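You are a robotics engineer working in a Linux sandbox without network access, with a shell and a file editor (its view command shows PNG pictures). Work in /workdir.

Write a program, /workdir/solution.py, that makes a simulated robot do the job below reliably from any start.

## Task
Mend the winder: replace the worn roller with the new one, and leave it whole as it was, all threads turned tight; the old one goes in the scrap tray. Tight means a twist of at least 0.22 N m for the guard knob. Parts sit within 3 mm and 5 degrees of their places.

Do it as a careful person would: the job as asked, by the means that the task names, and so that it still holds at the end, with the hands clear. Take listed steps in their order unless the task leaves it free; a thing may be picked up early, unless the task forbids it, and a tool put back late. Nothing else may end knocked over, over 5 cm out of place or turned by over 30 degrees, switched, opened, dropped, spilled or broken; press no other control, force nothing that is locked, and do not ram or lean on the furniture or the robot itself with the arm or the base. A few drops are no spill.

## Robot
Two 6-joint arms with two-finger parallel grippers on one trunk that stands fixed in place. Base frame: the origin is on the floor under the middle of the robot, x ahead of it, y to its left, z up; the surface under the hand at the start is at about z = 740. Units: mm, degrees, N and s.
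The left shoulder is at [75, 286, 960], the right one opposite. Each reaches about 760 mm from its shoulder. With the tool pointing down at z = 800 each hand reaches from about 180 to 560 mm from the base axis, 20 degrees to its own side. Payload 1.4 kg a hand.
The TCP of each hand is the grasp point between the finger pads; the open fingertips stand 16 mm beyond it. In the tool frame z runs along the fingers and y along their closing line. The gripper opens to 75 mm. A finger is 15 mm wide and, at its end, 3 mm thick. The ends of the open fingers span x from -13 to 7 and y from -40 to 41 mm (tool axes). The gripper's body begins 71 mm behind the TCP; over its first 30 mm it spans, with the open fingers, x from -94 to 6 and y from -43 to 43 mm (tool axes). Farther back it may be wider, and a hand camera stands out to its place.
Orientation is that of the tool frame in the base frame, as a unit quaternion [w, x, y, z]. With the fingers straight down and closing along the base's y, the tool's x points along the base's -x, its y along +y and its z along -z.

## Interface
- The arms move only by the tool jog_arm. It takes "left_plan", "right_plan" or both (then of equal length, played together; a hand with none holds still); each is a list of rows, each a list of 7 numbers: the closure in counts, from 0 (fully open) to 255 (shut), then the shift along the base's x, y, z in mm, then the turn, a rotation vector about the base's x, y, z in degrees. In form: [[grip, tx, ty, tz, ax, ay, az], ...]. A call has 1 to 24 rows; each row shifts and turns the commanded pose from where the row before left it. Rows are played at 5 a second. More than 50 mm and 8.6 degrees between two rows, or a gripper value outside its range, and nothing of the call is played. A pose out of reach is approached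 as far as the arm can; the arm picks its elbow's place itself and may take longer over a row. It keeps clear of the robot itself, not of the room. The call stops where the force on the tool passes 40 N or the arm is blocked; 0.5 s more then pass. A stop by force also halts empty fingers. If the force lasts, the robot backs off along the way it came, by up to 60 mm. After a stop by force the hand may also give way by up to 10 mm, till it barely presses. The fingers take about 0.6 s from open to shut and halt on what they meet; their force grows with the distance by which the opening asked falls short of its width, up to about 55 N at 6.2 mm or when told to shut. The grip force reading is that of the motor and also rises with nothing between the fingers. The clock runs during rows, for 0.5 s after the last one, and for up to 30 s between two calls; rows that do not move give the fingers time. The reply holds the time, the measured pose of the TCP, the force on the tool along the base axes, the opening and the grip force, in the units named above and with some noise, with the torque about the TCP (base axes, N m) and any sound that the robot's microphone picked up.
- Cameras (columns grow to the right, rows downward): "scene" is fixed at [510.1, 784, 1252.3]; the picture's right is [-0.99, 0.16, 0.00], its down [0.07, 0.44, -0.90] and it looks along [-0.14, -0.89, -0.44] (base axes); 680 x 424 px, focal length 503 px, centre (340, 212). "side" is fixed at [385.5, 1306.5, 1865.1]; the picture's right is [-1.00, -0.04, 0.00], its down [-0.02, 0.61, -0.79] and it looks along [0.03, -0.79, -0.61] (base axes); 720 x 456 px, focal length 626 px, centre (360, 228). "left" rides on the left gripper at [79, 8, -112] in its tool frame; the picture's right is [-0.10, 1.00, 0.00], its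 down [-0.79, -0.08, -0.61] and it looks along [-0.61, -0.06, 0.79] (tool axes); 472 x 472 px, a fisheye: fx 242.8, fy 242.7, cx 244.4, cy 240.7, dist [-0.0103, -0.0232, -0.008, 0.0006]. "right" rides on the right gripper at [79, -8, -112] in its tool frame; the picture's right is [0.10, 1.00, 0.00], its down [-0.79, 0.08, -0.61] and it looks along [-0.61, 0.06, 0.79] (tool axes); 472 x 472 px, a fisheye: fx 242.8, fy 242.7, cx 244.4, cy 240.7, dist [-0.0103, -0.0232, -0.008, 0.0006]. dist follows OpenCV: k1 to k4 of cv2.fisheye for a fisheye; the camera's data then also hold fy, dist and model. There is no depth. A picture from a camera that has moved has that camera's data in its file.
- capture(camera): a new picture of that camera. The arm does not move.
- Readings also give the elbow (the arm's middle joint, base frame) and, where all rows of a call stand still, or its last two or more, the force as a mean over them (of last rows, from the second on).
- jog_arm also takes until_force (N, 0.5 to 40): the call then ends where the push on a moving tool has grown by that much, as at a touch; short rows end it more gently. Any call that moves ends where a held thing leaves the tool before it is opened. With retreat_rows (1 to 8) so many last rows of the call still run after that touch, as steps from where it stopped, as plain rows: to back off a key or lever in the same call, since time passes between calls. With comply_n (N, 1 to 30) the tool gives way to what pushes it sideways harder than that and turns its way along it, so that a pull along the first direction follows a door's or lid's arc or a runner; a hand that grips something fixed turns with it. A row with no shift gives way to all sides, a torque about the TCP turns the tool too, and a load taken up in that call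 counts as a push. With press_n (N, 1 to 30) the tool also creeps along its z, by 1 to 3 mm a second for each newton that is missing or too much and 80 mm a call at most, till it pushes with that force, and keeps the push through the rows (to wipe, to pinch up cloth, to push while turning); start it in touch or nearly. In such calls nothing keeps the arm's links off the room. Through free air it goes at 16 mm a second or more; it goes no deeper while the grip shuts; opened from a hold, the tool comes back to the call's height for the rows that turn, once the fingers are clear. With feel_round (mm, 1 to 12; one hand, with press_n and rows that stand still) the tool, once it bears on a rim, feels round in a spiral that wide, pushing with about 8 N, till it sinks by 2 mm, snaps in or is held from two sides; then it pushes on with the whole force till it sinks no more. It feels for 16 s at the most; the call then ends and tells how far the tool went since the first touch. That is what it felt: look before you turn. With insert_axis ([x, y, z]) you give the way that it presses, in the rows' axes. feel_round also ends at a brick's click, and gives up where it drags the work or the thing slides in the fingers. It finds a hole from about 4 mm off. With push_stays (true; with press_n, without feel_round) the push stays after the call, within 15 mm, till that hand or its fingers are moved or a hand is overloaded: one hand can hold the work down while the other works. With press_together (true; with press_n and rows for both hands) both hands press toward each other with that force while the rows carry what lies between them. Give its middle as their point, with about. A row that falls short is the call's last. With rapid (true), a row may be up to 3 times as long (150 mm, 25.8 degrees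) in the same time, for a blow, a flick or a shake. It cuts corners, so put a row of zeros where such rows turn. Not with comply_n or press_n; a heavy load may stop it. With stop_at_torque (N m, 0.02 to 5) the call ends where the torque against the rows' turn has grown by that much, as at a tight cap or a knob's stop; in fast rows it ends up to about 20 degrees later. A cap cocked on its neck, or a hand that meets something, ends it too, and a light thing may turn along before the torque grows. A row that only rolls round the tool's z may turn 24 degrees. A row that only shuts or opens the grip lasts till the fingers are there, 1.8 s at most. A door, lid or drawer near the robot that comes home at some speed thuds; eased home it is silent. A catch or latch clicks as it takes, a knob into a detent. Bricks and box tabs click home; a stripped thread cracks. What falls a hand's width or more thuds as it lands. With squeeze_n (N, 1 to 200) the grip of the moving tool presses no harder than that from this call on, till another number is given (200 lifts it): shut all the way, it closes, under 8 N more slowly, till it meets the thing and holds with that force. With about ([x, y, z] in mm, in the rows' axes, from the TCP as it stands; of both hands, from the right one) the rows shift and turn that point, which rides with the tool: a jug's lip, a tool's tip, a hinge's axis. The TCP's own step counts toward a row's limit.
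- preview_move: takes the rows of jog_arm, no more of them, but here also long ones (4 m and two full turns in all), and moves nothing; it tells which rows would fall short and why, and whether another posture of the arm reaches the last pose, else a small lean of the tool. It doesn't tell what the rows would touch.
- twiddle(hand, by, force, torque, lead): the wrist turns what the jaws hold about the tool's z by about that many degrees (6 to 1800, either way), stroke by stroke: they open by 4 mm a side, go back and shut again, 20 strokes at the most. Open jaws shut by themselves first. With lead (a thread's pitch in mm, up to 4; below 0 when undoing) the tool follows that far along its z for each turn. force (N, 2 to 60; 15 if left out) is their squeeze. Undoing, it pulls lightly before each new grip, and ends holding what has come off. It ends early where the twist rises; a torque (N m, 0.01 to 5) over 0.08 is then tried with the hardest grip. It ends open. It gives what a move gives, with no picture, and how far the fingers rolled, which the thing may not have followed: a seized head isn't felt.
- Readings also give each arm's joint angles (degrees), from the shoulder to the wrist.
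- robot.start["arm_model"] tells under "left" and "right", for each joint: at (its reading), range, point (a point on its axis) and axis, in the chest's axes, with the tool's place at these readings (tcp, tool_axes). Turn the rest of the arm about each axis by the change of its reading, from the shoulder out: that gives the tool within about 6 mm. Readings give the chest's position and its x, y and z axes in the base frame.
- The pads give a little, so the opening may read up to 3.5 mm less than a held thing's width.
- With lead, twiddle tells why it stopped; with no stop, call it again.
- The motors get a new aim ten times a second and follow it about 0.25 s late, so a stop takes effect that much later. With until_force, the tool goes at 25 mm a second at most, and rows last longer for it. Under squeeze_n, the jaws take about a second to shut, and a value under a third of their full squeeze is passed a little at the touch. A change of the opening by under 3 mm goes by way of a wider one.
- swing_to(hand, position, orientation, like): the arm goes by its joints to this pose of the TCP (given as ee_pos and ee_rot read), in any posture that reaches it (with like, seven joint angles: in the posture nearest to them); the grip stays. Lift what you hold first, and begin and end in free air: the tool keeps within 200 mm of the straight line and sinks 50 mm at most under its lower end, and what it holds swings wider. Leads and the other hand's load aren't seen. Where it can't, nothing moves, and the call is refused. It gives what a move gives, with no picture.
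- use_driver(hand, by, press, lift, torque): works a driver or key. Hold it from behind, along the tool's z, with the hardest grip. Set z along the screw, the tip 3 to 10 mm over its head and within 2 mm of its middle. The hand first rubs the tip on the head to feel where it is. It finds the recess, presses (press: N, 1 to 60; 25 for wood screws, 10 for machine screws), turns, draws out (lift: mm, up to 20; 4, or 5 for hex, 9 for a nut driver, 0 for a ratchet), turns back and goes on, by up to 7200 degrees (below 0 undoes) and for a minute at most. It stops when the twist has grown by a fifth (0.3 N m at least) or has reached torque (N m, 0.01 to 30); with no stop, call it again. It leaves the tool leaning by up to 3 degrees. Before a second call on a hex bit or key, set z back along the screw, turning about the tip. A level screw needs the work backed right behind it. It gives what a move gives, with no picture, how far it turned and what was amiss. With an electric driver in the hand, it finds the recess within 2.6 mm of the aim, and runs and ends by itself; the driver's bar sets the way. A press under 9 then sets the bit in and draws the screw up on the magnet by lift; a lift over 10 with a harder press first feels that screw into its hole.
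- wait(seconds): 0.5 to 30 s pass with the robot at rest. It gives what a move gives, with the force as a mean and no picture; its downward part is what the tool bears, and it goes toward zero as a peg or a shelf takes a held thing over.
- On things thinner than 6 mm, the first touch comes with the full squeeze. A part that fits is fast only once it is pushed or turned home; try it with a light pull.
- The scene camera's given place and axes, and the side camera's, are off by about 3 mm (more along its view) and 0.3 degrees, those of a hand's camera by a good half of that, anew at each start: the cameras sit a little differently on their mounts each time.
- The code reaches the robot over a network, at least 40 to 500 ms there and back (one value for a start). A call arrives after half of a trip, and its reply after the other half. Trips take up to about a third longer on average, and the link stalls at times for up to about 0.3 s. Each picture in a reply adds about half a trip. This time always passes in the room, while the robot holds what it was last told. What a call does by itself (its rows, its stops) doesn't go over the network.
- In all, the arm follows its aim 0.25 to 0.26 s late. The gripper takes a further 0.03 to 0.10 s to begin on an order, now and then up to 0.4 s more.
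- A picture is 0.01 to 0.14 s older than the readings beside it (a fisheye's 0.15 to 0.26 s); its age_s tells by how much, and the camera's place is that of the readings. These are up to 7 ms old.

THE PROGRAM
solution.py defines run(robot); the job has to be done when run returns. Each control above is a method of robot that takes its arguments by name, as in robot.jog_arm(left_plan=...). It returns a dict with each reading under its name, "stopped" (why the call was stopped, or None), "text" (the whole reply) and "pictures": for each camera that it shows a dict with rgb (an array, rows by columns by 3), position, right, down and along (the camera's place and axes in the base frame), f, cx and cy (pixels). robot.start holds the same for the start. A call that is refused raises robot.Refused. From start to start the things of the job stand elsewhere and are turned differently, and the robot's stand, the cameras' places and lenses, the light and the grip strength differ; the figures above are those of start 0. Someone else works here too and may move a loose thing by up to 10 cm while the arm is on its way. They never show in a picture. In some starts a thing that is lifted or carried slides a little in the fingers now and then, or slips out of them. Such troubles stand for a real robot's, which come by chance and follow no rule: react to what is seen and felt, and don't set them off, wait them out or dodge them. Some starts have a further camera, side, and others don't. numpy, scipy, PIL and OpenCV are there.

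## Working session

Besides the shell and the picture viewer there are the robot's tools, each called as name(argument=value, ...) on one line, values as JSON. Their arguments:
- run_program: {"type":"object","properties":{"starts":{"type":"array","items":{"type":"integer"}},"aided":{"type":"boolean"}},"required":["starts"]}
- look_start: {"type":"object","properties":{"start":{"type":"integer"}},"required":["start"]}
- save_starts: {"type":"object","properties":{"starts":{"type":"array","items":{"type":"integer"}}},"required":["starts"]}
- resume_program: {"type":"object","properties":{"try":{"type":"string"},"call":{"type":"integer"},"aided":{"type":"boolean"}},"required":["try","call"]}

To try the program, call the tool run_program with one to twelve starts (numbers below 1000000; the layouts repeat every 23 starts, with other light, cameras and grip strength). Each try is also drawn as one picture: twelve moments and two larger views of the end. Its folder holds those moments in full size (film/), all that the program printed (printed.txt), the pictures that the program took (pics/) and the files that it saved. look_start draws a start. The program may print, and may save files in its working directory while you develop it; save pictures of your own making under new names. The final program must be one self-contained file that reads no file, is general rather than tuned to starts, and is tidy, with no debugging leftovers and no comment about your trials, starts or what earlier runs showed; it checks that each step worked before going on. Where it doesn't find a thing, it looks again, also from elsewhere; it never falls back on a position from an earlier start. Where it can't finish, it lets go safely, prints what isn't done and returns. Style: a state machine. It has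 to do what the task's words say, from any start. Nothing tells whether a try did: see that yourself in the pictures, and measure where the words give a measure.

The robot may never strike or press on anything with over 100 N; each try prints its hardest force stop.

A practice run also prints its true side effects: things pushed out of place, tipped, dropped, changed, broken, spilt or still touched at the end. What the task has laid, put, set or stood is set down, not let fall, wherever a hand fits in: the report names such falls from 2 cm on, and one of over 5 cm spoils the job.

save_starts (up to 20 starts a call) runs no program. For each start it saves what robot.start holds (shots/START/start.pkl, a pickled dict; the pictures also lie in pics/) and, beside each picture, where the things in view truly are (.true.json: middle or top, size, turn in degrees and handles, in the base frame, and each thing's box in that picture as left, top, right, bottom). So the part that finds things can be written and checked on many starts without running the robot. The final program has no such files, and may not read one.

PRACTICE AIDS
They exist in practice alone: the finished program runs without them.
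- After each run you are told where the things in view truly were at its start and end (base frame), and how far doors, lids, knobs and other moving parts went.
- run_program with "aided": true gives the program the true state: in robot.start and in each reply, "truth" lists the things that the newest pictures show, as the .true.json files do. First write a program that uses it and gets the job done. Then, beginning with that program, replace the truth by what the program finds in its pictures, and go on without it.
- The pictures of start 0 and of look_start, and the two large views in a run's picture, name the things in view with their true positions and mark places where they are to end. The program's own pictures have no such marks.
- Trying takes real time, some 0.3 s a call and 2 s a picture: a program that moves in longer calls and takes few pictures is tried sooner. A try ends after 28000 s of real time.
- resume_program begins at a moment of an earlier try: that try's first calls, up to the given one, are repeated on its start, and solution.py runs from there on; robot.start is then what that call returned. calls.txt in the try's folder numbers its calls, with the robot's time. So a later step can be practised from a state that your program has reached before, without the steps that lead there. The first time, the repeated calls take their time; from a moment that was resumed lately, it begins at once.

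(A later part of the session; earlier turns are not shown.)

```bash
cd /workdir && cat src/d_arm.py
```

```text
# ---------------------------------------------------------------- the arms

JOINTS = [0, 1, 3, 4, 5, 6]
EASY_POSTURE = vec(20, 35, 80, 55, 90, 0)
FULL_OPENING = 75.0
SHOULDER = np.eye(6)[1]
ELBOW, LEAST_BEND = 2, 35.0                              # a straighter arm strays far from its readings
STAND_BOX = vec((-500, -600, -900), (168, 600, -105))    # from the chest
STIFFNESS = vec(1.4, 1.4, 1.4, 0.4, 0.4, 0.15)           # N m per degree
LAG = vec(0.58, 0.25, 0.6, 1.0, 0.9, 0.9)                # degrees by which friction holds a joint back,
LAG_PER_LEVER = vec(0, 3.9, 2.0, 0, 0, 0)                # and how that grows per metre of lever
LOCAL_DOUBT = vec(1.3, 1.3, 1.3, 0.35, 0.35, 0.2)


def grid_points(xs, ys, zs):
    return np.stack(np.meshgrid(xs, ys, zs), axis=-1).reshape(-1, 3).astype(float)


def finger_points(opening, side):
    """Points on one wedge-shaped finger, in the tool frame."""
    back, out, depth = grid_points(np.linspace(0, 1, 6), (0, 1), np.arange(0, 73, 9)).T
    thickness = np.interp(depth, (0, 36, 72), (3, 13, 34)) * (1 - 0.5 * back)
    return np.c_[5 - back * (18 + 1.1 * depth), side * (opening / 2 + out * thickness), 16 - depth]


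def palm_points(opening):
    return grid_points(np.linspace(-94, 4, 11), np.linspace(-1, 1, 13) * (opening / 2 + 30), (-58, -85))


@functools.cache
def body_points(opening):
    wrist = grid_points((-80, -45, -10), (-35, 0, 35), (-115, -150, -190))
    stalk = grid_points((10, 25, 40), (-12, 12), (-106,))
    camera = grid_points((62, 79, 96), (-24, 0, 24), (-96, -128))
    return np.vstack([palm_points(opening), wrist, stalk, camera])


@functools.cache
def hand_points(opening):
    return np.vstack([finger_points(opening, -1), finger_points(opening, 1), body_points(opening)])


OPEN_HAND = hand_points(60)


def eased(count):
    """Fractions of a way that start and end slowly."""
    even = np.arange(1, count + 1) / count
    return 0.2 * even + 0.8 * even ** 2 * (3 - 2 * even)


class Chain:
    """The kinematics of one arm, in the base frame."""

    def __init__(self, model, chest):
        self.zero = np.array(model["at"], float)[JOINTS]
        self.limits = np.array(model["range"], float)[JOINTS]
        self.points = np.array(model["point"], float)[JOINTS] + chest
        axes = np.array(model["axis"], float)[JOINTS]
        self.axes = axes / np.linalg.norm(axes, axis=1, keepdims=True)
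        self.tool = Pose(model["tcp"] + chest, nearest_rotation(np.array(model["tool_axes"], float).T))

    def forward(self, q):
        """The tool's pose at the joint angles q, and its Jacobian per degree."""
        link, axes, points = Pose(np.zeros(3)), [], []
        for R, axis, point in zip(turn(self.axes * (q - self.zero)[:, None]), self.axes, self.points):
            axes.append(link.R @ axis)
            points.append(link.at(point))
            link = link * Pose(point - R @ point, R)
        tool = link * self.tool
        return tool, np.vstack([np.radians(np.cross(axes, tool.p - np.array(points))).T, np.array(axes).T])

    def pose(self, q):
        return self.forward(q)[0]

    def levers(self, q):
        """How far the tool rises with each joint, in metres per radian."""
        return np.degrees(self.forward(q)[1][2]) / 1000

    def solve(self, pose, q):
        """The joint angles near q that give this pose, or None."""
        for _ in range(25):
            tool, jacobian = self.forward(q)
            error = tool.to(pose)
            if abs(error).max() < 0.005:
                return q
            step = np.linalg.solve(jacobian.T @ jacobian + 1e-3 * np.eye(6), jacobian.T @ error)
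            q = q + step * min(1.0, 25 / abs(step).max())
        return None

    def margin(self, q):
        return float(np.minimum(q - self.limits[:, 0], self.limits[:, 1] - q).min())


class Arm:
    """One arm: where it truly is in the winder's frame, and moves that allow for its joints' friction."""

    def __init__(self, robot, hand):
        start = robot.start
        self.robot, self.hand = robot, hand
        chest = np.array(start["chest position"], float)
        self.chain, self.stand = Chain(start["arm_model"][hand], chest), STAND_BOX + chest
        self.mount = Pose(start[hand + "_ee_pos"], self.chain.tool.R).inverse() * View(start["pictures"][hand]).told
        self.lag, self.sag = LAG, np.zeros(6)
        self.grip, self.side = 0, 1 if hand == "left" else -1
        self.part = self.held = None
        self._take(start)
        self.rest()
        self.last_seen = self.aim
        self.refer_to(Pose(TABLE_HEIGHT * UP))

    def _take(self, reply):
        hand = self.hand
        self.reply = reply
        self.q = np.array(reply[hand + "_joint angles"], float)[JOINTS]
        tool, jacobian = self.chain.forward(self.q)
        reach = jacobian[:3]
        self.q += reach.T @ np.linalg.solve(reach @ reach.T + 4 * np.eye(3), reply[hand + "_ee_pos"] - tool.p)
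        self.gap = reply[hand + "_finger_gap"]
        self.twist = reply[hand + "_moment"][2]
        return reply

    # -- readings and truth

    def refer_to(self, winder):
        """Take the winder to stand about here in the base frame, and forget what pictures have shown."""
        self.winder = winder
        self.errors = np.zeros(16)
        self.doubt = np.diag(np.r_[1, 1, 1, 4, 2, 2, 40, 40, 8, 4, LOCAL_DOUBT] ** 2)

    def base(self, errors=None):
        """The arm's base frame as seen from the winder."""
        errors = self.errors if errors is None else errors
        return standing(errors[6:9], errors[9]) * self.winder.inverse()

    def _true_pose(self, q, errors):
        """Errors: the joints' offsets (6), the base's shift and turn (4), and a local rest (6)."""
        return (self.base(errors) * self.chain.pose(q + errors[:6])).nudged(errors[10:])

    def pose_at(self, q):
        return self._true_pose(q, self.errors)

    @property
    def pose(self):
        return self.pose_at(self.q)

    def joints_for(self, pose, near=EASY_POSTURE):
        """The joint readings at which the tool truly is at this pose, or None."""
        target = self.base().inverse() * pose.nudged(-self.errors[10:])
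        q = self.chain.solve(target, near + self.errors[:6])
        return None if q is None else q - self.errors[:6]

    def margin_at(self, pose):
        """How many degrees the arm has to spare at this pose, to its limits and its stand; below 0 out of reach."""
        q = self.joints_for(pose)
        if q is None:
            return -90.0
        return min(self.chain.margin(q) - 8, (q[ELBOW] - LEAST_BEND) / 3, self.room_to_stand(q) / 2 - 5)

    def room_to_stand(self, q):
        return clearance(self.chain.pose(q).at(OPEN_HAND), [self.stand])

    def within_reach(self, pose):
        """The pose, swung outwards or towards an easy attitude as far as the arm needs to get there; or None."""
        outwards = pose.p - self.base().at(self.chain.points[0])
        axis, easier = np.cross(outwards, UP) / norm(outwards[:2]), pose.to(pointing_down(pose.p))[3:]
        turns = [axis * angle for angle in range(0, 50, 4)] + [easier * part for part in (0.1, 0.2, 0.3)]
        turned = (Pose(pose.p, turn(angles) @ pose.R) for angles in turns)
        return next((pose for pose in turned if self.margin_at(pose) >= 0), None)

    def near(self, pose):
        reached = self.within_reach(pose)
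        if reached is None:
            raise Trouble(f"the {self.hand} arm cannot reach {pose.p.round()}")
        return reached

    def capture(self):
        """A new picture, with the hand itself blacked out."""
        view = View(self.robot.capture(camera=self.hand)["pictures"][self.hand])
        view.pose = self.mount
        for side in (-1, 1):
            finger = finger_points(self.gap, side)
            view.black_out(finger[finger[:, 2] > -21])
            view.black_out(finger[finger[:, 2] < -19])
        view.black_out(np.vstack([palm_points(self.gap), grid_points((-10,), (-45, 45), (-200,))]))
        return view

    def locate(self, view):
        """Correct the readings by the plate's edges in a new picture. Returns how many edge points agree."""
        here = self.chain.pose(self.q)
        moved = self.last_seen.to(here)
        kept = 0.95 * np.exp(-norm(moved[:3]) / 200 - norm(moved[3:]) / 90)
        fading = np.r_[np.ones(10), np.full(6, kept)]
        self.last_seen = here
        self.errors = self.errors * fading
        self.doubt = self.doubt * np.outer(fading, fading)
        self.doubt[10:, 10:] += np.diag(LOCAL_DOUBT ** 2 * (1 - kept ** 2))
        pose = self.pose
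        effect = np.stack([pose.to(self._true_pose(self.q, self.errors + 0.01 * e)) for e in np.eye(16)], axis=1) / 0.01
        before = effect @ self.doubt @ effect.T

        def misfit_at(step, reach):
            edges = plate_edges(view.placed(pose.nudged(step) * self.mount), reach)
            return lambda trial: distances(view.placed(pose.nudged(trial) * self.mount), *edges)

        reaches = (22, 14, 8, 4, 2, 2) if np.trace(before[:3, :3]) > 40 else (8, 4, 2, 2)
        step, after, agreeing = fit_edges(misfit_at, reaches, before)
        if agreeing >= 30:
            gain = self.doubt @ effect.T @ np.linalg.inv(before)
            self.errors = self.errors + gain @ step
            self.errors[10:] += self.pose.to(pose.nudged(step))
            self.doubt = self.doubt - gain @ (before - after) @ gain.T
        view.pose = self.pose * self.mount
        return agreeing

    def look(self):
        view = self.capture()
        self.locate(view)
        return view

    # -- moves

    def play(self, path, **options):
        """Command a list of joint angles, one a row, allowing for the weight in the hand."""
        offset = self.sag + (self.part.weight if self.part else 0) * self.chain.levers(path[-1]) / STIFFNESS
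        poses = [self.chain.pose(q + offset) for q in path]
        longest = 3 if options.get("rapid") else 1
        while poses:
            rows = []
            while poses and len(rows) < 24:
                step = self.aim.to(poses[0])
                size = max(norm(step[:3]) / 48, norm(step[3:]) / 8.4) / longest
                if size > 1:
                    step /= np.ceil(size)
                else:
                    poses.pop(0)
                step = np.r_[step[:3].round(1), step[3:].round(2)]    # as the robot takes it
                rows.append([self.grip, *step])
                self.aim = self.aim.nudged(step)
            fault = self._jog(rows, **options)
            if fault:
                raise Trouble(f"the {self.hand} arm was stopped: {fault}")

    def _jog(self, rows, **options):
        """Play the rows. Returns why they fell short, or None."""
        reply = self._take(self.robot.jog_arm(**{self.hand + "_plan": rows}, **options))
        fault = reply["stopped"] or ("out of reach" if "out of reach" in reply["text"] else None)
        if fault:
            self.rest()
        return fault

    def rest(self):
        """Aim at where the arm is, after a call that has left the aim unknown."""
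        reply = self.reply
        position, orientation = reply[self.hand + "_ee_pos"], reply[self.hand + "_ee_rot"]
        self.aim = Pose(position, Rotation.from_quat(np.roll(orientation, -1)).as_matrix())
        self._take(self.robot.swing_to(hand=self.hand, position=position, orientation=orientation,
                                       like=reply[self.hand + "_joint angles"]))

    def lag_at(self, q):
        return self.lag + LAG_PER_LEVER * abs(self.chain.levers(q))

    def follow(self, path, relax=True, free=False, **options):
        """Run through the joint angles, leading each joint by its friction.

        After a move through `free` air, learn from how far short the joints have stopped.
        """
        path = np.array([self.q] + list(path))
        steps = np.diff(path, axis=0)
        ways = np.clip(steps / np.clip(0.1 * abs(steps).max(axis=0), 0.03, 0.1), -1, 1)
        leads = ways * [self.lag_at(q) for q in path[1:]]
        rows = [path[0] + 0.8 * leads[0], *(path[1:] + leads), path[-1] + leads[-1]]
        self.play(rows + [path[-1]] * relax, **options)
        if free:
            self._learn(path[-1], np.trunc(ways[-1]) * (ways[-1] * (path[-1] - path[0]) > 0.5))

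    def _learn(self, wanted, ways):
        miss = np.clip(wanted - self.q, -0.6, 0.6) * abs(ways)
        self.lag = np.clip(self.lag + 0.2 * miss * ways, LAG - 0.5, LAG + 0.5)
        self.sag = np.clip(self.sag + 0.15 * miss, -1, 1)

    def through(self, poses, **options):
        path = [self.q]
        margin, bend = min(3, self.chain.margin(self.q) - 1), min(LEAST_BEND - 9, self.q[ELBOW] - 1)
        for pose in poses:
            path.append(self.joints_for(pose, path[-1]))
            if path[-1] is None or self.chain.margin(path[-1]) < margin or path[-1][ELBOW] < bend:
                raise Trouble(f"the {self.hand} arm cannot reach {poses[-1].p.round()}")
        self.follow(path[1:], **options)

    def line(self, pose, speed=60.0, **options):
        """Go straight to the pose."""
        start = self.pose
        step = start.to(pose)
        count = int(np.ceil(1.4 * max(norm(step[:3]) * 5 / speed, norm(step[3:]) / 7.5))) + 1
        self.through([start.nudged(step * part) for part in eased(count)], **options)

    def swing(self, q):
        """Go through free air to these joint angles."""
        before, step = self.q, self.pose.to(self.pose_at(q))
        count = int(np.ceil(1.4 * max(norm(step[:3]) / 30, abs(q - before).max() / 7.5))) + 1
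        self.follow([before + (q - before) * part for part in eased(count)], free=True)

    def effects(self):
        """How the tool shifts and turns per degree of each joint."""
        jacobian, axes = self.chain.forward(self.q)[1], self.base().R
        return np.vstack([axes @ jacobian[:3], axes @ jacobian[3:]])

    def arc(self):
        """The tool's shift per millimetre of rise if only the shoulder moves."""
        shift = self.effects()[:3] @ SHOULDER
        return shift / shift[2]

    def dip(self, height):
        """Sink to this height by the shoulder alone, so that no other joint's friction leads the tool astray."""
        self._nudge(SHOULDER * min(0, height - self.pose.p[2]) / (self.effects()[2] @ SHOULDER))

    def trim(self, pose, above=0.0, within=0.7, height=2.5, lean=1.2, tries=10):
        """Close in, with as few joints as will do, on the place `above` a pose from which a dip leads to it."""
        onto_arc = np.eye(6)
        onto_arc[:2, 2] = -self.arc()[:2]
        weight = onto_arc / vec(within, within, height, lean, lean, lean)[:, None]
        pose = pose.shifted(above * self.arc())
        for _ in range(tries):
            error = weight @ self.pose.to(pose)
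            if max(norm(error[:2]), abs(error[2]), norm(error[3:])) < 1:
                return
            effects, scatter = weight @ self.effects(), 0.2 * self.lag_at(self.q)
            best = (np.inf, None)
            for choice in range(1, 64):
                used = np.array([choice >> j & 1 for j in range(6)], bool)
                step = np.zeros(6)
                step[used] = np.linalg.lstsq(effects[:, used], error, rcond=None)[0]
                cost = np.sum((error - effects @ step) ** 2) + np.sum((effects * scatter * used) ** 2)
                if cost < best[0]:
                    best = (cost, step)
            goal = self.q + best[1]
            self._nudge(best[1])
            self._learn(goal, np.sign(best[1]))

    def _nudge(self, step):
        start, lead = self.q, self.lag_at(self.q) * np.sign(step)
        self.play([start + 0.7 * lead, *(start + lead + part * step for part in (0.33, 0.67, 1, 1)), start + step])

    def _work_fingers(self, grip, **options):
        self.grip = grip
        self._jog([[grip, 0, 0, 0, 0, 0, 0]] * 2, **options)

    def open(self, opening):
        self.part = self.held = None
        self._work_fingers(int(np.clip(round(255 * (1 - opening / FULL_OPENING)), 0, 255)))

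    def shut(self, squeeze):
        self._work_fingers(255, squeeze_n=squeeze)
```

```bash
cd /workdir && sed -n 143,165p runs/044_start105/printed.txt | cut -c1-200; cat tmp/cl.py; ls runs/044_start105
```

```text
STATE tighten_knob call 299 t 647.6
   strokes (np.int64(-60), np.int64(120), 0)
   in 0 -59 0.09
   in 1 -59 0.07
   in 2 -59 0.06
  pic 66 call 314 r n 130 d 3.3 at [ -1.3 -58.6 111.8] 119
   STOP 317 stopped in row 4 (right hand): the torque grew by the amount asked; the commanded pose is now the measured one
   in 3 115 0.02
   twist 47.8 0.09
   twist 44.9 0.09
   twist 41.8 0.08
   twist 38.5 0.04
   twist 35.8 0.06
   in 4 -59 0.06
   in 5 -59 0.1
   STOP 338 stopped in row 5 (right hand): the torque grew by the amount asked; the commanded pose is now the measured one
   in 6 101 0.02
   twist 48.0 0.06
   twist 44.9 0.06
   twist 41.6 0.08
   twist 38.9 0.07
   twist 35.7 0.09
  pic 67 call 350 r n 140 d 0.6 at [  0.5 -56.7 112.7] 119
import pickle,sys,numpy as np
np.set_printoptions(precision=1,suppress=True,linewidth=200)
C=pickle.load(open(f'/workdir/runs/{sys.argv[1]}/calls.pkl','rb'))
for n,st,name,k,r in C:
    if int(sys.argv[2])<=n<=int(sys.argv[3]):
        h='left' if 'left_plan' in k or k.get('hand')=='left' else 'right'
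        P=np.array(k.get(h+'_plan',[[0]*7]))
        print(n,name[:5],h[0],len(P),'g',P[-1,0],'sum',P[:,1:].sum(0),{a:b for a,b in k.items() if 'plan' not in a and name=='jog_arm'},'t',r['t'],'pos',np.array(r[h+'_ee_pos']),'F',np.array(r[h+'_ft_force']),'M',r[h+'_moment'][2],'gap',r[h+'_finger_gap'],r['stopped'] or '',[l for l in r['text'].split('\n') if 'ound' in l or 'hear' in l])
calls.pkl
calls.txt
film
film.png
log.pkl
moves.pkl
pics
plays.pkl
printed.txt
solution.py
state_104.pkl
state_124.pkl
state_144.pkl
state_166.pkl
state_193.pkl
state_2.pkl
state_219.pkl
state_251.pkl
state_280.pkl
state_299.pkl
state_569.pkl
state_592.pkl
state_8.pkl
```

```bash
cd /workdir && cat src/e_bench.py
```

```text
# ---------------------------------------------------------------- handling parts

HOVER = 45.0
SQUEEZE = 30.0
LEANS, ALL_LEANS = range(0, 41, 5), range(-40, 51, 5)
WIDE, NARROW = 17.0, 8.0    # by how much the open fingers are wider than a part
SPOTS = [(-120, y) for y in range(-200, 161, 30)] + [(x, y) for x in (-100, -40, 20) for y in (-270, -330, -390)]
LOOKOUTS = ((-110, 60, 0), (-90, 300, 0), (40, 90, -80), (30, 340, -50), (-90, -110, -20))   # the left hand's x, y, yaw
LOOKOUT_HEIGHT = 175.0
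OFFSETS = ((0, 0), (0, 0), (1.5, 0), (-1.5, 0), (0, 1.5), (0, -1.5))    # round a pin's middle, one for each attempt


def hovering(tool):
    """The tool drawn back upwards, as steeply as keeps a part between its fingers."""
    way = UP - tool.R[2, 1] * tool.R[:, 1]
    return tool.shifted(HOVER * way / norm(way))


def beyond(value, allowed):
    return max(0, min(allowed) - value, value - max(allowed))


class Bench:
    """Both arms and where the loose parts are: finding, picking up, carrying and setting down."""

    def __init__(self, robot):
        self.right, self.left = Arm(robot, "right"), Arm(robot, "left")
        self.busy = self.left
        self.places = {part: part.seat for part in (KNOB, GUARD, COLLAR, WORN_ROLLER)}
        self.failed_grasps = []

    def is_seated(self, part):
        return part in self.places and self.places[part] is part.seat

    def is_by_seat(self, part):
        return part in self.places and part.seat is not None and norm((self.places[part].p - part.seat.p)[:2]) < 60

    def is_askew(self, part):
        """Whether the part was last seen leaning on something."""
        place = self.places.get(part)
        if place is None or place is part.seat:
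            return False
        height = part.box(place)[0][2] - ground_under(place.at(part.middle), self.grounds(part))
        return abs(height) > 4.5 or min(abs(tilt_of(place) - tilt) for tilt in part.tilts) > 1

    def obstacles(self, *left_out):
        loose = [box for part, place in self.places.items() if part not in left_out for box in part.boxes(place)]
        return [TABLE_BOX, PLATE_BOX, BLOCK_BOX, UNDER_MANDREL, *FITTINGS, *loose]

    def grounds(self, part):
        """The boxes on which the part may come to rest."""
        boxes = [TABLE_BOX, PLATE_BOX, BLOCK_BOX]
        for other, height in ((GUARD, 4), (WORN_ROLLER, 24), (NEW_ROLLER, 24), (TRAY, TRAY_FLOOR)):
            if other is not part and other in self.places:
                low, high = other.box(self.places[other])
                boxes.append((low, (*high[:2], low[2] + height)))
        return boxes

    # -- getting about

    def arms(self):
        """The arms that can go and look: the busy one first, and alone while it holds something."""
        return [self.busy] + [arm for arm in (self.left, self.right) if arm is not self.busy and not self.busy.part]

    def take_turn(self, arm):
        """Let this arm work, with the other one out at its own side."""
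        idle = self.busy
        if idle is not arm:
            self.travel(idle, idle.base() * pointing_down([300, idle.side * 380, TABLE_HEIGHT + 220], lean=10))
            self.busy = arm

    def travel(self, arm, goal):
        """Go to the goal, as low as is clear of everything on the way."""
        start, boxes = arm.pose, self.obstacles()
        shape = hand_points(arm.gap)
        if arm.part:
            shape = np.vstack([shape, arm.held.at(arm.part.points)])
        last = arm.joints_for(arm.near(goal))
        for height in np.arange(min(start.p[2], goal.p[2]), 300, 7):
            first, second = (q if height <= pose.p[2] else arm.joints_for(arm.near(Pose([*pose.p[:2], height], pose.R)))
                             for pose, q in ((start, arm.q), (goal, last)))
            way = first + np.outer(np.linspace(0, 1, 16), second - first)
            if all(clearance(arm.pose_at(q).at(shape), boxes) > 12 and arm.room_to_stand(q) > 3 for q in way):
                break
        for q in [first] * (first is not arm.q) + [second] + [last] * (second is not last):
            arm.swing(q)

    def lookout(self, arm, number):
        x, y, yaw = LOOKOUTS[number]
        return pointing_down([x, arm.side * y, LOOKOUT_HEIGHT], arm.side * yaw, 10)

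    def lift(self, arm, height):
        """Raise the tool straight up to about this height."""
        goal = Pose([*arm.pose.p[:2], height], arm.pose.R)
        for _ in range(3):
            if arm.pose.p[2] < height - 5:
                arm.line(arm.near(goal), speed=40)

    # -- looking

    def see(self, part, view):
        """Note where the part is, if this picture shows it."""
        seated = self.is_by_seat(part) and is_on_seat(view, part)
        place = part.seat if seated else spot_part(view, part, self.grounds(part), self.places.get(part))
        if place is not None:
            self.places[part] = place
        return place is not None

    def see_neighbours(self, view, part, point):
        """Note whether other loose parts have been moved near this point."""
        for other, place in self.places.items():
            if other is not part and place is not other.seat and norm(place.p - point) < 170:
                now = spot_part(view, other, self.grounds(other), place)
                if now is not None and 15 < norm(now.p - place.p) < 120:
                    self.places[other] = now

    def sightings(self, part):
        """Pictures of the part: from here, from over its last place, and from all over the table with either hand."""
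        view = self.busy.look()
        if self.see(part, view):
            yield view
        for arm in self.arms():
            lookouts = [self.lookout(arm, number) for number in range(len(LOOKOUTS))]
            if part in self.places:
                over = [*self.places[part].p[:2], LOOKOUT_HEIGHT]
                lookouts = [pointing_down(over, -arm.side * yaw, 10) for yaw in (0, 80)] + lookouts
            for lookout in filter(arm.within_reach, lookouts):
                self.take_turn(arm)
                self.travel(arm, lookout)
                view = arm.look()
                if self.see(part, view):
                    yield view
        self.places.pop(part, None)
        raise Trouble(f"the {part.name} is nowhere to be seen")

    def find(self, part):
        return next(self.sightings(part))

    def views_round(self, point):
        """Pictures of the point from several sides."""
        views, over = [], [*point[:2], 124 + point[2] / 2]
        for arm in self.arms():
            lookouts = [pointing_down(over, -arm.side * yaw, 10) for yaw in (80, 10, -60)]
            for lookout in filter(arm.within_reach, lookouts * (len(views) < 2)):
                self.take_turn(arm)
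                self.travel(arm, lookout)
                views.append(arm.look())
        return views

    def examine(self, part):
        """Note how the part rests about its supposed place. Returns whether it is there."""
        for _ in range(3):
            point = self.places[part].at(part.middle)
            views = self.views_round(point)
            seated = self.is_by_seat(part) and sum(is_on_seat(view, part) for view in views) > 1
            place = part.seat if seated else place_from(views, part, self.grounds(part))
            if place is None:
                return False
            self.places[part] = place
            if norm(place.at(part.middle) - point) < 30:
                break
        return True

    def track_down(self, part):
        """Find a part that may have fallen, and may lie anyhow."""
        sightings = self.sightings(part)
        while part not in self.places or not self.examine(part):
            next(sightings)

    def holds(self, arm):
        return arm.part is not None and abs(arm.gap - arm.part.width_in(arm.held)) < 4

    def check_hold(self, arm):
        """Make sure that the part is still held, and see whether it has shifted in the fingers. Returns the picture."""
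        part = arm.part
        if not self.holds(arm):
            raise Trouble(f"the {part.name} has slipped out of the fingers")
        view = arm.look()
        place = arm.pose * arm.held
        fits = [fit_part([view], part, place.shifted(-drop * UP), vec(0.7, 0.7, 3, 2, 2, 0.5), (4, 2, 2))
                for drop in (0, 4, 8, 12)]
        ratings = [rating(view, part, *fit) for fit in fits]
        slid = fits[np.argmax(ratings)][0]
        print("   hold", part.name, np.round(ratings, 2), place.to(slid))
        aside = (slid.p - place.p) * (1, 1, 0)
        if max(ratings) > 0.45 and place.p[2] - slid.p[2] > 3:
            arm.held = arm.pose.inverse() * slid
        elif max(ratings) > 0.7 and norm(aside) > 0.5:
            arm.held = arm.pose.inverse() * place.shifted(aside * (1 - 0.5 / norm(aside)))
        return view

    # -- choosing

    def elbow_room(self, part, place, held, spare):
        """The space round the hand, opened so much wider than the part, when it has come down to it at this place."""
        if place is part.seat:
            return np.inf
        tool, level = place * held.inverse(), part.box(place)[0][2]
        hand = tool.at(hand_points(part.width_in(held) + spare))
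        if hand[:, 2].min() < level - 7:
            return -1.0
        room = clearance(hand, [box for box in self.obstacles(part, TRAY) if box[1][2] > level + 5])
        return min(room, tool.at(body_points(60))[:, 2].min() - level - 3)

    def opening_for(self, part, place, held):
        roomy = self.elbow_room(part, place, held, WIDE) > min(3, self.elbow_room(part, place, held, NARROW) - 1)
        return part.width_in(held) + (WIDE if roomy else NARROW)

    def awkwardness(self, arm, part, place, held):
        """How hard it is for the hand to come down to the part at this place; infinite if it cannot."""
        tool, room = place * held.inverse(), self.elbow_room(part, place, held, WIDE)
        if room < 0 and self.elbow_room(part, place, held, NARROW) < 0:
            return np.inf
        margin = arm.margin_at(tool)
        hover = arm.within_reach(hovering(tool)) if margin >= 0 else None
        if hover is None:
            return np.inf
        hand = tool.at(OPEN_HAND)
        behind = (hand[:, 0] - 0.45 * hand[:, 2]).max()     # how far the hand stands out towards the leaflet
        failures = sum(place is not part.seat and norm(tool.to(failed)) < 25 for failed in self.failed_grasps)
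        return (max(0, 6 - margin) + 0.1 * max(0, 15 - room) ** 2 + 0.3 * max(0, behind - 85)
                + norm(tool.to(hover)[3:]) + 60 * failures)

    def best_grasp(self, arm, part, place, leans, settled=False):
        """The best grasp's cost, and the part's place and hold for it.

        The part is to stand upright at one of the leans. A hand that has `settled` over it is loath to turn.
        """
        usual, reluctance = (yaw_of(arm.pose), 0.2) if settled else (-5 * arm.side, 0.03)

        def option(stance, tilt, lean, higher=0, yaw=0):
            held = part.hold(lean, tilt, higher, yaw)
            askance = (yaw_of(stance) + yaw - usual + 180) % 360 - 180
            cost = 0.15 * abs(lean) + reluctance * abs(askance) + 3 * beyond(lean_of(held), leans) + 0.8 * higher
            cost += 100 * (tilt == 0 and yaw != 0)    # a grip across the guard's tab serves only to move it
            return cost, (stance * part.rest(tilt), held)

        if place is part.seat:
            options = [(0.15 * lean, (place, part.hold(lean))) for lean in leans]
        else:
            ways = [(*stance, lean) for stance in part.stances(place) for lean in ALL_LEANS]
            options = [option(*way) for way in ways]
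            options += [option(stance, 0, lean, higher=10) for stance, tilt, lean in ways if tilt == 0]
            options += [option(stance, 90 * part.is_round, lean, yaw=yaw) for stance, tilt, lean in ways
                        if abs(tilt - 90) < 20 or not part.is_round for yaw in (-90, 90)]
        return cheapest(options, lambda option: self.awkwardness(arm, part, *option))

    def room_for(self, part, place):
        """The space between the part at this place and the other things on the table."""
        footprint = place.at(part.points) * (1, 1, 0)
        return min(clearance(footprint, self.obstacles(part)[1:]), footprint[:, 0].min() - WORK_AREA[0][0] - 15)

    def best_place(self, arm, spots, surcharge):
        """The best way to set the held part down, as nearly upright as can be, on one of these (cost, point) spots."""
        part, lean = arm.part, lean_of(arm.held)
        way = 1 if lean > 0 else -1

        def extra(place):
            cost = self.awkwardness(arm, part, place, arm.held)
            return cost + surcharge(place) if cost < np.inf else cost

        for tilt in part.tilts:
            needed = lean - way * tilt
            askew = [angle for angle in (0, 5, 10, 15) if angle <= max(0, abs(needed) - 30)
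                     and beyond(needed - np.sign(needed) * angle, ALL_LEANS) < 3]
            options = [(cost + 0.03 * abs(yaw) + angle,
                        standing(point, -arm.side * yaw) * part.rest(way * tilt + np.sign(needed) * angle))
                       for cost, point in spots for yaw in range(-75, 121, 15) for angle in askew]
            place = cheapest(options, extra)[1]
            if place is not None:
                return place
        raise Trouble(f"there is no place for the {part.name}")

    def leans_for_seat(self, part):
        """The leans with which the right hand can bring a part down onto its pins."""
        places = (part.seat, Pose([*part.seat.p[:2], STUD_TOP + 20]))
        margins = {lean: min(self.right.margin_at(place * part.hold(lean).inverse()) for place in places)
                   for lean in LEANS}
        return [lean for lean in LEANS if margins[lean] >= min(3, max(margins.values()))]

    # -- picking up and setting down

    def hover_over(self, part, arms, leans):
        """Bring the open hand of the first arm that can over the part, wherever that is by then.

        Returns the arm, and the part's place and hold for the grasp.
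        """
        if part not in self.places:
            self.find(part)
        settled = None
        for _ in range(5):
            grasps = ((arm, self.best_grasp(arm, part, self.places[part], leans, arm is settled)[1]) for arm in arms)
            arm, grasp = next((pair for pair in grasps if pair[1]), (None, None))
            if arm is None:
                raise Trouble(f"no hand can get at the {part.name}")
            tool = grasp[0] * grasp[1].inverse()
            hover = arm.near(hovering(tool))
            away = arm.pose.to(hover)
            if arm is settled and norm(away[:3]) < 18 and norm(away[3:]) < 20:
                return arm, *grasp
            self.take_turn(arm)
            arm.open(part.width + WIDE)
            self.travel(arm, hover)
            view = arm.look() if self.is_seated(part) or self.is_askew(part) else self.find(part)
            self.see_neighbours(view, part, self.places[part].p)
            if norm(arm.pose.p - hover.p) > 30:    # the hand had to go elsewhere to see the part
                self.failed_grasps.append(tool)
            settled, arms = self.busy, sorted(arms, key=lambda other: other is not arm)
        raise Trouble(f"the {part.name} does not stay where it was seen")

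    def pick_up(self, part, arms, leans=LEANS):
        """Take the part with the first of these arms that can. Returns that arm."""
        arm, place, held = self.hover_over(part, arms, leans)
        seated, grasp, opening = self.is_seated(part), place * held.inverse(), self.opening_for(part, place, held)
        self.failed_grasps.append(grasp)
        if opening != part.width + WIDE:
            arm.open(opening)
        arm.line(grasp.shifted(6 * arm.arc()), free=True)
        view = arm.look()
        if arm.pose.p[2] > grasp.p[2] + 20:
            raise Trouble(f"something is in the way to the {part.name}")
        if not seated and not behind_block(view, place.at(part.middle))[0]:
            place, share = fit_resting([view], part, place)
            print("   between", part.name, round(share, 2), round(likeness(view, part, place), 2))
            if rating(view, part, place, share) < 0.35:
                raise Trouble(f"the {part.name} is not between the fingers")
        grasp = place * held.inverse()
        arm.trim(grasp, above=6, within=2, height=3.5, lean=1.5, tries=5)
        arm.dip(grasp.p[2])
        arm.shut(SQUEEZE)
        if abs(arm.gap - part.width_in(held)) > 3:
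            raise Trouble(f"the fingers have missed the {part.name}")
        view = arm.look()
        measured, share = fit_resting([view], part, place)
        print("   grasp", part.name, round(share, 2), place.to(measured), "lean", round(lean_of(held)), "tilt", round(tilt_of(place)), "gap", arm.gap)
        arm.part = part
        arm.held = arm.pose.inverse() * (measured if share > 0.4 and norm(measured.p - place.p) < 6 else place)
        del self.places[part]
        self.draw_out(arm, *part.box(place))
        self.lift(arm, arm.pose.p[2] + (STUD_TOP + 15 - place.p[2] if seated else 30))
        self.check_hold(arm)
        self.failed_grasps.clear()
        return arm

    def draw_out(self, arm, low, high):
        """If the held part, with these corners, lies under the mandrel, slide it out towards the robot."""
        near, far = vec(*MANDREL_BOX)
        if high[2] < near[2] and (low - 3 < far)[:2].all() and (high + 3 > near)[:2].all():
            arm.line(arm.pose.shifted(4 * UP), speed=20)
            arm.line(arm.pose.shifted(vec(near[0] - 12 - high[0], 0, 2)), speed=25)

    def tool_for(self, arm, place):
        """The tool's pose that has the held part at this place."""
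        return place * arm.held.inverse()

    def carry_over(self, arm, place):
        """Bring the held part over this place. Returns the picture from there."""
        self.travel(arm, self.tool_for(arm, place).shifted(35 * UP))
        return self.check_hold(arm)

    def lower(self, arm, place):
        """Ease the held part down till it rests on something. Returns how far over this place that is."""
        def left():
            return (arm.pose * arm.held).p[2] - place.p[2]

        for _ in range(3):
            goal = arm.pose.shifted(-(max(0, left()) + 7) * UP)
            arm.line(goal, speed=15)
            if arm.pose.p[2] > goal.p[2] + 3.5:
                break
        arm.play([arm.q])
        print("   lowered", _, (arm.pose * arm.held).p - place.p)
        return left()

    def release(self, arm, place):
        part = arm.part
        if not self.holds(arm):
            raise Trouble(f"the {part.name} has slipped out of the fingers")
        self.places[part] = place
        arm.open(part.width_in(arm.held) + WIDE)
        self.lift(arm, arm.pose.p[2] + HOVER)
        self.find(part)

    def set_down(self, arm, place):
        """From over the place: set the held part down there, and see how it has come to rest."""
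        arm.line(self.tool_for(arm, place).shifted(9 * UP))
        if self.lower(arm, place) > 16:
            raise Trouble(f"the {arm.part.name} does not go all the way down")
        self.release(arm, place)

    def lay_aside(self, arm, wish, taker, leans=LEANS):
        """Set the held part down on a free spot near the wish, where the arm `taker` can pick it up well."""
        part = arm.part

        def surcharge(place):
            room = self.room_for(part, place)
            if room < 8:
                return np.inf
            return 0.2 * max(0, 45 - room) + min(500, self.best_grasp(taker, part, place, leans)[0])

        place = self.best_place(arm, [(0.05 * norm(vec(*spot) - wish), (*spot, 0)) for spot in SPOTS], surcharge)
        self.see_neighbours(self.carry_over(arm, place), part, place.p)
        if self.room_for(part, place) < 5:
            raise Trouble(f"the spot for the {part.name} is no longer free")
        self.set_down(arm, place)

    def fetch(self, part, leans, wish):
        """Get the part into the right hand, to stand upright at one of the leans; move or right it first if need be."""
        arm = self.busy
        for _ in range(6):
            if arm.part:
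                self.lay_aside(arm, wish, self.right, leans)
            level = not self.is_askew(part)
            arm = self.pick_up(part, (self.right, self.left), leans)
            lean = lean_of(arm.held)
            usual = part.width_in(arm.held) == part.width and norm(arm.held.p - part.hold(lean).p) < 6
            if level and usual and arm is self.right and beyond(lean, leans) < 4:
                return
        raise Trouble(f"the {part.name} cannot be brought upright into the right hand")

    def thread_on(self, part, entries):
        """Lower the held part over its pins, which it meets at these heights, and leave it seated."""
        arm = self.right

        def at(height, offset=(0, 0)):
            return self.tool_for(arm, Pose([*(part.seat.p[:2] + offset), height]))

        self.travel(arm, at(entries[0] + 18))
        for offset in OFFSETS:
            self.check_hold(arm)
            arm.line(at(entries[0], offset).shifted(6 * arm.arc()), speed=30)
            for entry, depth in zip(entries, (*entries[1:], entries[-1] - 13)):
                arm.look()
                arm.trim(at(entry, offset), above=4, height=1.5, lean=1)
                print("   over", entry, (arm.pose * arm.held).p, arm.pose.to(at(entry, offset).shifted(4 * arm.arc())))
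                arm.dip(at(depth + 4).p[2])
            print("   in", (arm.pose * arm.held).p, arm.reply["right_ft_force"])
            if arm.pose.p[2] < at(entries[-1] - 3.5).p[2]:
                arm.line(at(part.seat.p[2]), speed=25)
                if self.lower(arm, part.seat) < 5:
                    return self.release(arm, part.seat)
            self.lift(arm, at(entries[0] + 15).p[2])
        raise Trouble(f"the {part.name} does not go over its pin")
```

```bash
cd /workdir && python3 tmp/cl.py 044_start105 300 345 | cut -c1-260; grep -n "STATE\|   over\|   in \[\|   hold\|   grasp\|fit_\|lowered" runs/044_start77/printed.txt | cut -c1-140 | sed -n '/fit_collar/,/fit_guard/p'
```

```text
300 jog_a r 2 g 69 sum [0 0 0 0 0 0] {} t 649.1 pos [430.3 -51.4 856.5] F [-0.5 -0.1 -1.3] M 0.0 gap 54.2  []
301 jog_a r 18 g 69.0 sum [  1.6  -3.5 -10.1  -0.3  -2.7 178.3] {'rapid': True} t 653.4 pos [434.2 -55.4 853.5] F [0.4 0.5 0.2] M -0.03 gap 54.2  []
302 jog_a r 2 g 255 sum [0 0 0 0 0 0] {'squeeze_n': 20} t 655.8 pos [436.2 -53.7 853.5] F [1.4 1.  0.5] M -0.02 gap 32.6  []
303 jog_a r 20 g 255.0 sum [  -2.     4.    11.     2.6    0.8 -180.9] {'rapid': True, 'stop_at_torque': 0.3} t 661.3 pos [432.9 -50.2 854. ] F [ 3.4  1.5 -0.8] M 0.09 gap 32.6  []
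304 jog_a r 2 g 69 sum [0 0 0 0 0 0] {} t 662.6 pos [433.  -50.1 854. ] F [ 2.9  1.9 -0.5] M 0.01 gap 55.0  []
305 jog_a r 18 g 69.0 sum [  2.   -4.  -11.   -0.3  -2.5 180.9] {'rapid': True} t 667.0 pos [435.7 -55.9 853.6] F [-1.5  0.3 -0.8] M -0.04 gap 55.0  []
306 jog_a r 2 g 255 sum [0 0 0 0 0 0] {'squeeze_n': 20} t 669.3 pos [436.8 -54.7 853.4] F [ 1.2  0.6 -0.8] M -0.04 gap 32.9  []
307 jog_a r 20 g 255.0 sum [  -2.2    4.2   10.6    1.     2.  -180.9] {'rapid': True, 'stop_at_torque': 0.3} t 674.4 pos [432.4 -49.2 854.2] F [ 4.1  1.7 -0.8] M 0.07 gap 32.9  []
308 jog_a r 2 g 69 sum [0 0 0 0 0 0] {} t 676.2 pos [431.9 -48.5 853.3] F [-0.3  0.3 -0.8] M -0.02 gap 54.5  []
309 jog_a r 18 g 69.0 sum [  2.2  -4.2 -10.6  -0.3  -2.  180.9] {'rapid': True} t 680.5 pos [433.9 -55.5 852. ] F [-0.9  0.3 -0.3] M -0.05 gap 54.5  []
310 jog_a r 2 g 255 sum [0 0 0 0 0 0] {'squeeze_n': 20} t 682.7 pos [436.3 -54.4 851.8] F [-0.3  0.1  0.1] M -0.07 gap 33.0  []
311 jog_a r 20 g 255.0 sum [  -1.9    4.5    9.2    2.6    0.6 -180.9] {'rapid': True, 'stop_at_torque': 0.3} t 688.2 pos [433.  -49.7 852.8] F [ 1.9  2.2 -0.6] M 0.06 gap 32.9  []
312 jog_a r 2 g 69 sum [0 0 0 0 0 0] {} t 689.5 pos [433.2 -49.5 852.8] F [ 2.5  2.1 -0.9] M 0.05 gap 54.9  []
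313 jog_a r 18 g 69.0 sum [  1.9  -4.5  -9.2  -0.2  -2.2 180.9] {'rapid': True} t 693.9 pos [434.7 -55.2 854. ] F [-0.7 -0.4 -0.6] M -0.02 gap 54.9  []
315 jog_a r 6 g 69.0 sum [ 2.1  1.7  2.2  0.2 -0.4  0.4] {} t 696.3 pos [438.2 -53.  856.7] F [-0.2 -0.1  0.1] M 0.02 gap 54.9  []
316 jog_a r 2 g 255 sum [0 0 0 0 0 0] {'squeeze_n': 20} t 698.6 pos [436.5 -54.  856.4] F [-1.1 -0.3  0.2] M -0.04 gap 32.7  []
317 jog_a r 20 g 255.0 sum [   1.6    3.    11.1    1.2    1.9 -181.2] {'rapid': True, 'stop_at_torque': 0.3} t 700.1 pos [436.9 -54.7 856.5] F [3.3 3.7 3.6] M -0.05 gap 32.7 stopped in row 4 (right hand): the torque grew by the amount asked; the commanded pos
318 swing r 1 g 0 sum [0 0 0 0 0 0] {} t 701.1 pos [436.6 -54.8 856.4] F [-1.5 -0.7  0.2] M 0.02 gap 32.7  []
319 jog_a r 2 g 69 sum [0 0 0 0 0 0] {} t 702.4 pos [436.4 -54.8 856.3] F [-1.7  0.5 -0.1] M 0.02 gap 54.5  []
320 jog_a r 10 g 69.0 sum [ -1.5   0.7  -3.9  -1.1  -0.4 -64.3] {'rapid': True} t 705.2 pos [433.7 -54.9 850.1] F [ 1.7  0.7 -0.1] M 0.04 gap 54.5  []
321 jog_a r 2 g 255 sum [0 0 0 0 0 0] {'squeeze_n': 55} t 706.5 pos [432.6 -54.4 850.1] F [-2.8 -2.4  0.6] M 0.0 gap 32.4  []
322 jog_a r 3 g 255.0 sum [ -5.   -3.6 -10.2  -0.7   2.7  -3.9] {} t 707.8 pos [432.3 -55.6 849.5] F [-6.4 -3.6 -0.6] M 0.09 gap 32.4  []
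323 jog_a r 3 g 255.0 sum [12.2  2.3 22.8  1.4 -4.9 -3. ] {} t 709.2 pos [434.1 -55.6 850.8] F [-0.5  1.5 -2. ] M 0.09 gap 32.4  []
324 jog_a r 3 g 255.0 sum [ -7.9   1.6 -13.    0.4   2.9  -2.9] {} t 710.5 pos [433.1 -55.  850.1] F [3.8 2.5 1.8] M 0.08 gap 32.4  []
325 jog_a r 3 g 255.0 sum [ 7.   0.8  4.7 -0.2 -1.6 -3. ] {} t 711.9 pos [433.3 -55.3 850.2] F [-2.7 -1.5 -3.3] M 0.04 gap 32.4  []
326 jog_a r 3 g 255.0 sum [-11.8  -3.5 -14.2  -1.3   4.   -3. ] {} t 713.2 pos [431.7 -55.4 849.4] F [-6.2 -3.6 -0.2] M 0.06 gap 32.4  []
327 jog_a r 2 g 69 sum [0 0 0 0 0 0] {} t 714.9 pos [432.2 -54.8 850. ] F [2.4 1.9 0.4] M 0.0 gap 54.1  []
328 jog_a r 11 g 69.0 sum [ 7.8  3.5 14.6 -2.7 -6.3 85.8] {'rapid': True} t 717.9 pos [436.4 -53.7 855.2] F [ 1.5  1.  -0.1] M 0.0 gap 54.1  []
329 jog_a r 2 g 255 sum [0 0 0 0 0 0] {'squeeze_n': 20} t 720.2 pos [436.5 -53.7 855.1] F [2.  1.4 0.1] M -0.03 gap 32.6  []
330 jog_a r 20 g 255.0 sum [   1.3    3.3   10.7    2.1    1.5 -180.9] {'rapid': True, 'stop_at_torque': 0.3} t 726.2 pos [433.4 -50.  855.6] F [3.1 1.9 0.3] M 0.06 gap 32.6  []
331 jog_a r 2 g 69 sum [0 0 0 0 0 0] {} t 727.5 pos [435.  -49.3 856.4] F [4.4 2.2 0.7] M 0.04 gap 54.5  []
332 jog_a r 18 g 69.0 sum [ -1.3  -3.3 -10.7  -1.1  -1.6 181. ] {'rapid': True} t 731.9 pos [437.5 -52.5 855.8] F [1.4 0.9 0.2] M -0.05 gap 54.5  []
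333 jog_a r 2 g 255 sum [0 0 0 0 0 0] {'squeeze_n': 20} t 734.2 pos [436.2 -53.3 855.7] F [-0.5  2.4 -0.3] M 0.02 gap 32.5  []
334 jog_a r 20 g 255.0 sum [   2.     2.1   11.     1.4    1.6 -180.9] {'rapid': True, 'stop_at_torque': 0.3} t 739.4 pos [433.7 -50.7 856. ] F [ 1.8  1.6 -1.2] M 0.1 gap 32.5  []
335 jog_a r 2 g 69 sum [0 0 0 0 0 0] {} t 740.7 pos [435.3 -49.9 857.7] F [ 5.2  3.2 -0.3] M 0.07 gap 54.4  []
336 jog_a r 18 g 69.0 sum [ -2.   -2.1 -11.   -0.8  -1.4 181. ] {'rapid': True} t 745.0 pos [437.5 -53.6 853.3] F [ 0.5 -0.4 -0.3] M -0.05 gap 54.4  []
337 jog_a r 2 g 255 sum [0 0 0 0 0 0] {'squeeze_n': 20} t 747.4 pos [437.3 -54.7 853.4] F [ 0.4  0.2 -0.1] M -0.04 gap 32.8  []
338 jog_a r 20 g 255.0 sum [   1.     3.5    8.7    0.7    2.5 -180.9] {'rapid': True, 'stop_at_torque': 0.3} t 749.4 pos [436.1 -55.8 853.2] F [0.4 0.9 0. ] M -0.05 gap 32.8 stopped in row 5 (right hand): the torque grew by the amount asked; the commanded pos
339 swing r 1 g 0 sum [0 0 0 0 0 0] {} t 750.3 pos [436.  -55.8 853.3] F [-0.8  0.   0.4] M 0.02 gap 32.8  []
340 jog_a r 2 g 69 sum [0 0 0 0 0 0] {} t 751.6 pos [435.9 -55.8 853.3] F [-0.5 -0.7  0.4] M -0.01 gap 54.8  []
341 jog_a r 8 g 69.0 sum [ -0.7   1.8  -0.6  -0.3  -0.5 -50.4] {'rapid': True} t 754.0 pos [434.1 -55.6 852.1] F [-1.3 -1.5  0. ] M 0.05 gap 54.8  []
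342 jog_a r 2 g 255 sum [0 0 0 0 0 0] {'squeeze_n': 55} t 755.3 pos [433.  -54.5 852.3] F [-0.5 -0.9  0.1] M 0.06 gap 32.4  []
343 jog_a r 3 g 255.0 sum [-3.8 -4.9 -8.  -0.9  2.1 -3.9] {} t 756.6 pos [432.4 -55.9 851.6] F [-4.5 -3.   0.1] M 0.06 gap 32.4  []
344 jog_a r 3 g 255.0 sum [ 9.2  2.  -1.4  0.2 -2.4 -3. ] {} t 758.0 pos [433.7 -55.5 851.6] F [-4.7 -3.3  0.7] M 0.06 gap 32.4  []
345 jog_a r 3 g 255.0 sum [-9.2 -1.9  1.5 -0.3  2.4 -3. ] {} t 759.3 pos [432.4 -55.9 851.8] F [-5.7 -3.1  0. ] M 0.08 gap 32.4  []
95:STATE fit_collar call 215 t 569.7
100:   grasp collar 0.37 [-2.18  1.47  0.   -0.    0.    0.  ] lean 0 tilt 0 gap 18.9
102:   hold collar [0.42 0.42 0.32 0.25] [-0.36  0.33 -1.   -0.35 -0.3   0.  ]
104:   hold collar [0.6  0.6  0.47 0.48] [-0.02  0.74 -0.62 -0.64 -0.11 -0.  ]
106:   over 87.0 [-21.84   0.64  90.97] [ 0.29 -0.02  0.04  0.16  0.02 -0.22]
107:   in [-24.05  -0.09  83.99] [-1.0, -0.2, 0.2]
109:   hold collar [0.53 0.54 0.49 0.36] [ 0.19  1.   -1.94 -0.54  0.18  0.  ]
111:   over 87.0 [-21.97   0.73  91.67] [ 0.41 -0.05 -0.67 -0.03 -0.01 -0.54]
112:   in [-24.62  -0.61  83.91] [-1.7, 0.2, 1.4]
114:   hold collar [0.63 0.52 0.45 0.35] [-0.1   1.4  -0.35 -0.86 -0.09  0.  ]
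116:   over 87.0 [-19.75   1.1   91.96] [-0.26 -0.39 -0.96 -0.1   0.17 -0.29]
117:   in [-21.93  -0.87  83.6 ] [-0.2, 0.6, 2.3]
119:   hold collar [0.51 0.54 0.52 0.45] [-0.02  0.35 -3.01 -0.05  0.14 -0.  ]
121:   over 87.0 [-22.06   0.96  92.45] [-0.99 -0.36 -1.44  0.1   0.14  0.41]
122:   in [-25.64  -1.52  80.91] [-0.4, -0.9, 0.2]
123:   lowered 0 [-2.03 -1.29 13.71]
125:   hold collar [0.56 0.56 0.38 0.34] [ 0.31  0.87  0.15 -0.35  0.38  0.  ]
127:   over 87.0 [-21.9    1.93  92.38] [ 0.12  0.09 -1.38  0.29 -0.38  0.44]
128:   in [-25.63  -0.69  80.99] [0.3, 0.0, 1.9]
129:   lowered 0 [-2.56  0.31 13.97]
131:   hold collar [0.6  0.56 0.49 0.34] [-0.1   0.83  1.1  -0.21  0.12  0.  ]
133:   over 87.0 [-21.81  -0.81  91.99] [ 0.19 -0.25 -0.98  0.47 -0.05  0.22]
134:   in [-25.43  -3.32  80.84] [-0.4, -0.2, 0.8]
135:   lowered 0 [-2.07 -2.5  13.64]
136:fit_collar: the collar does not go over its pin
137:STATE fit_collar call 280 t 698.9
139:   hold collar [0.29 0.3  0.22 0.2 ] [-0.11  0.01 -3.36 -0.08  0.18 -0.  ]
140:   lowered 1 [ 0.56  1.89 -4.46]
146:   grasp collar 0.0 [0. 0. 0. 0. 0. 0.] lean 0 tilt 0 gap 18.9
148:   hold collar [0.39 0.37 0.33 0.22] [-0.39  0.14  0.2  -0.08 -0.28  0.  ]
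150:   hold collar [0.61 0.59 0.61 0.35] [ 0.56  0.02 -2.43 -0.05  0.4   0.  ]
152:   over 87.0 [-20.46   0.97  92.99] [-1.02 -0.32 -1.98  0.02  0.29  0.41]
153:   in [-22.97  -2.53  80.72] [0.1, -0.4, -0.3]
154:   lowered 0 [-0.06 -0.43 -1.91]
156:STATE fit_guard call 322 t 785.2
```

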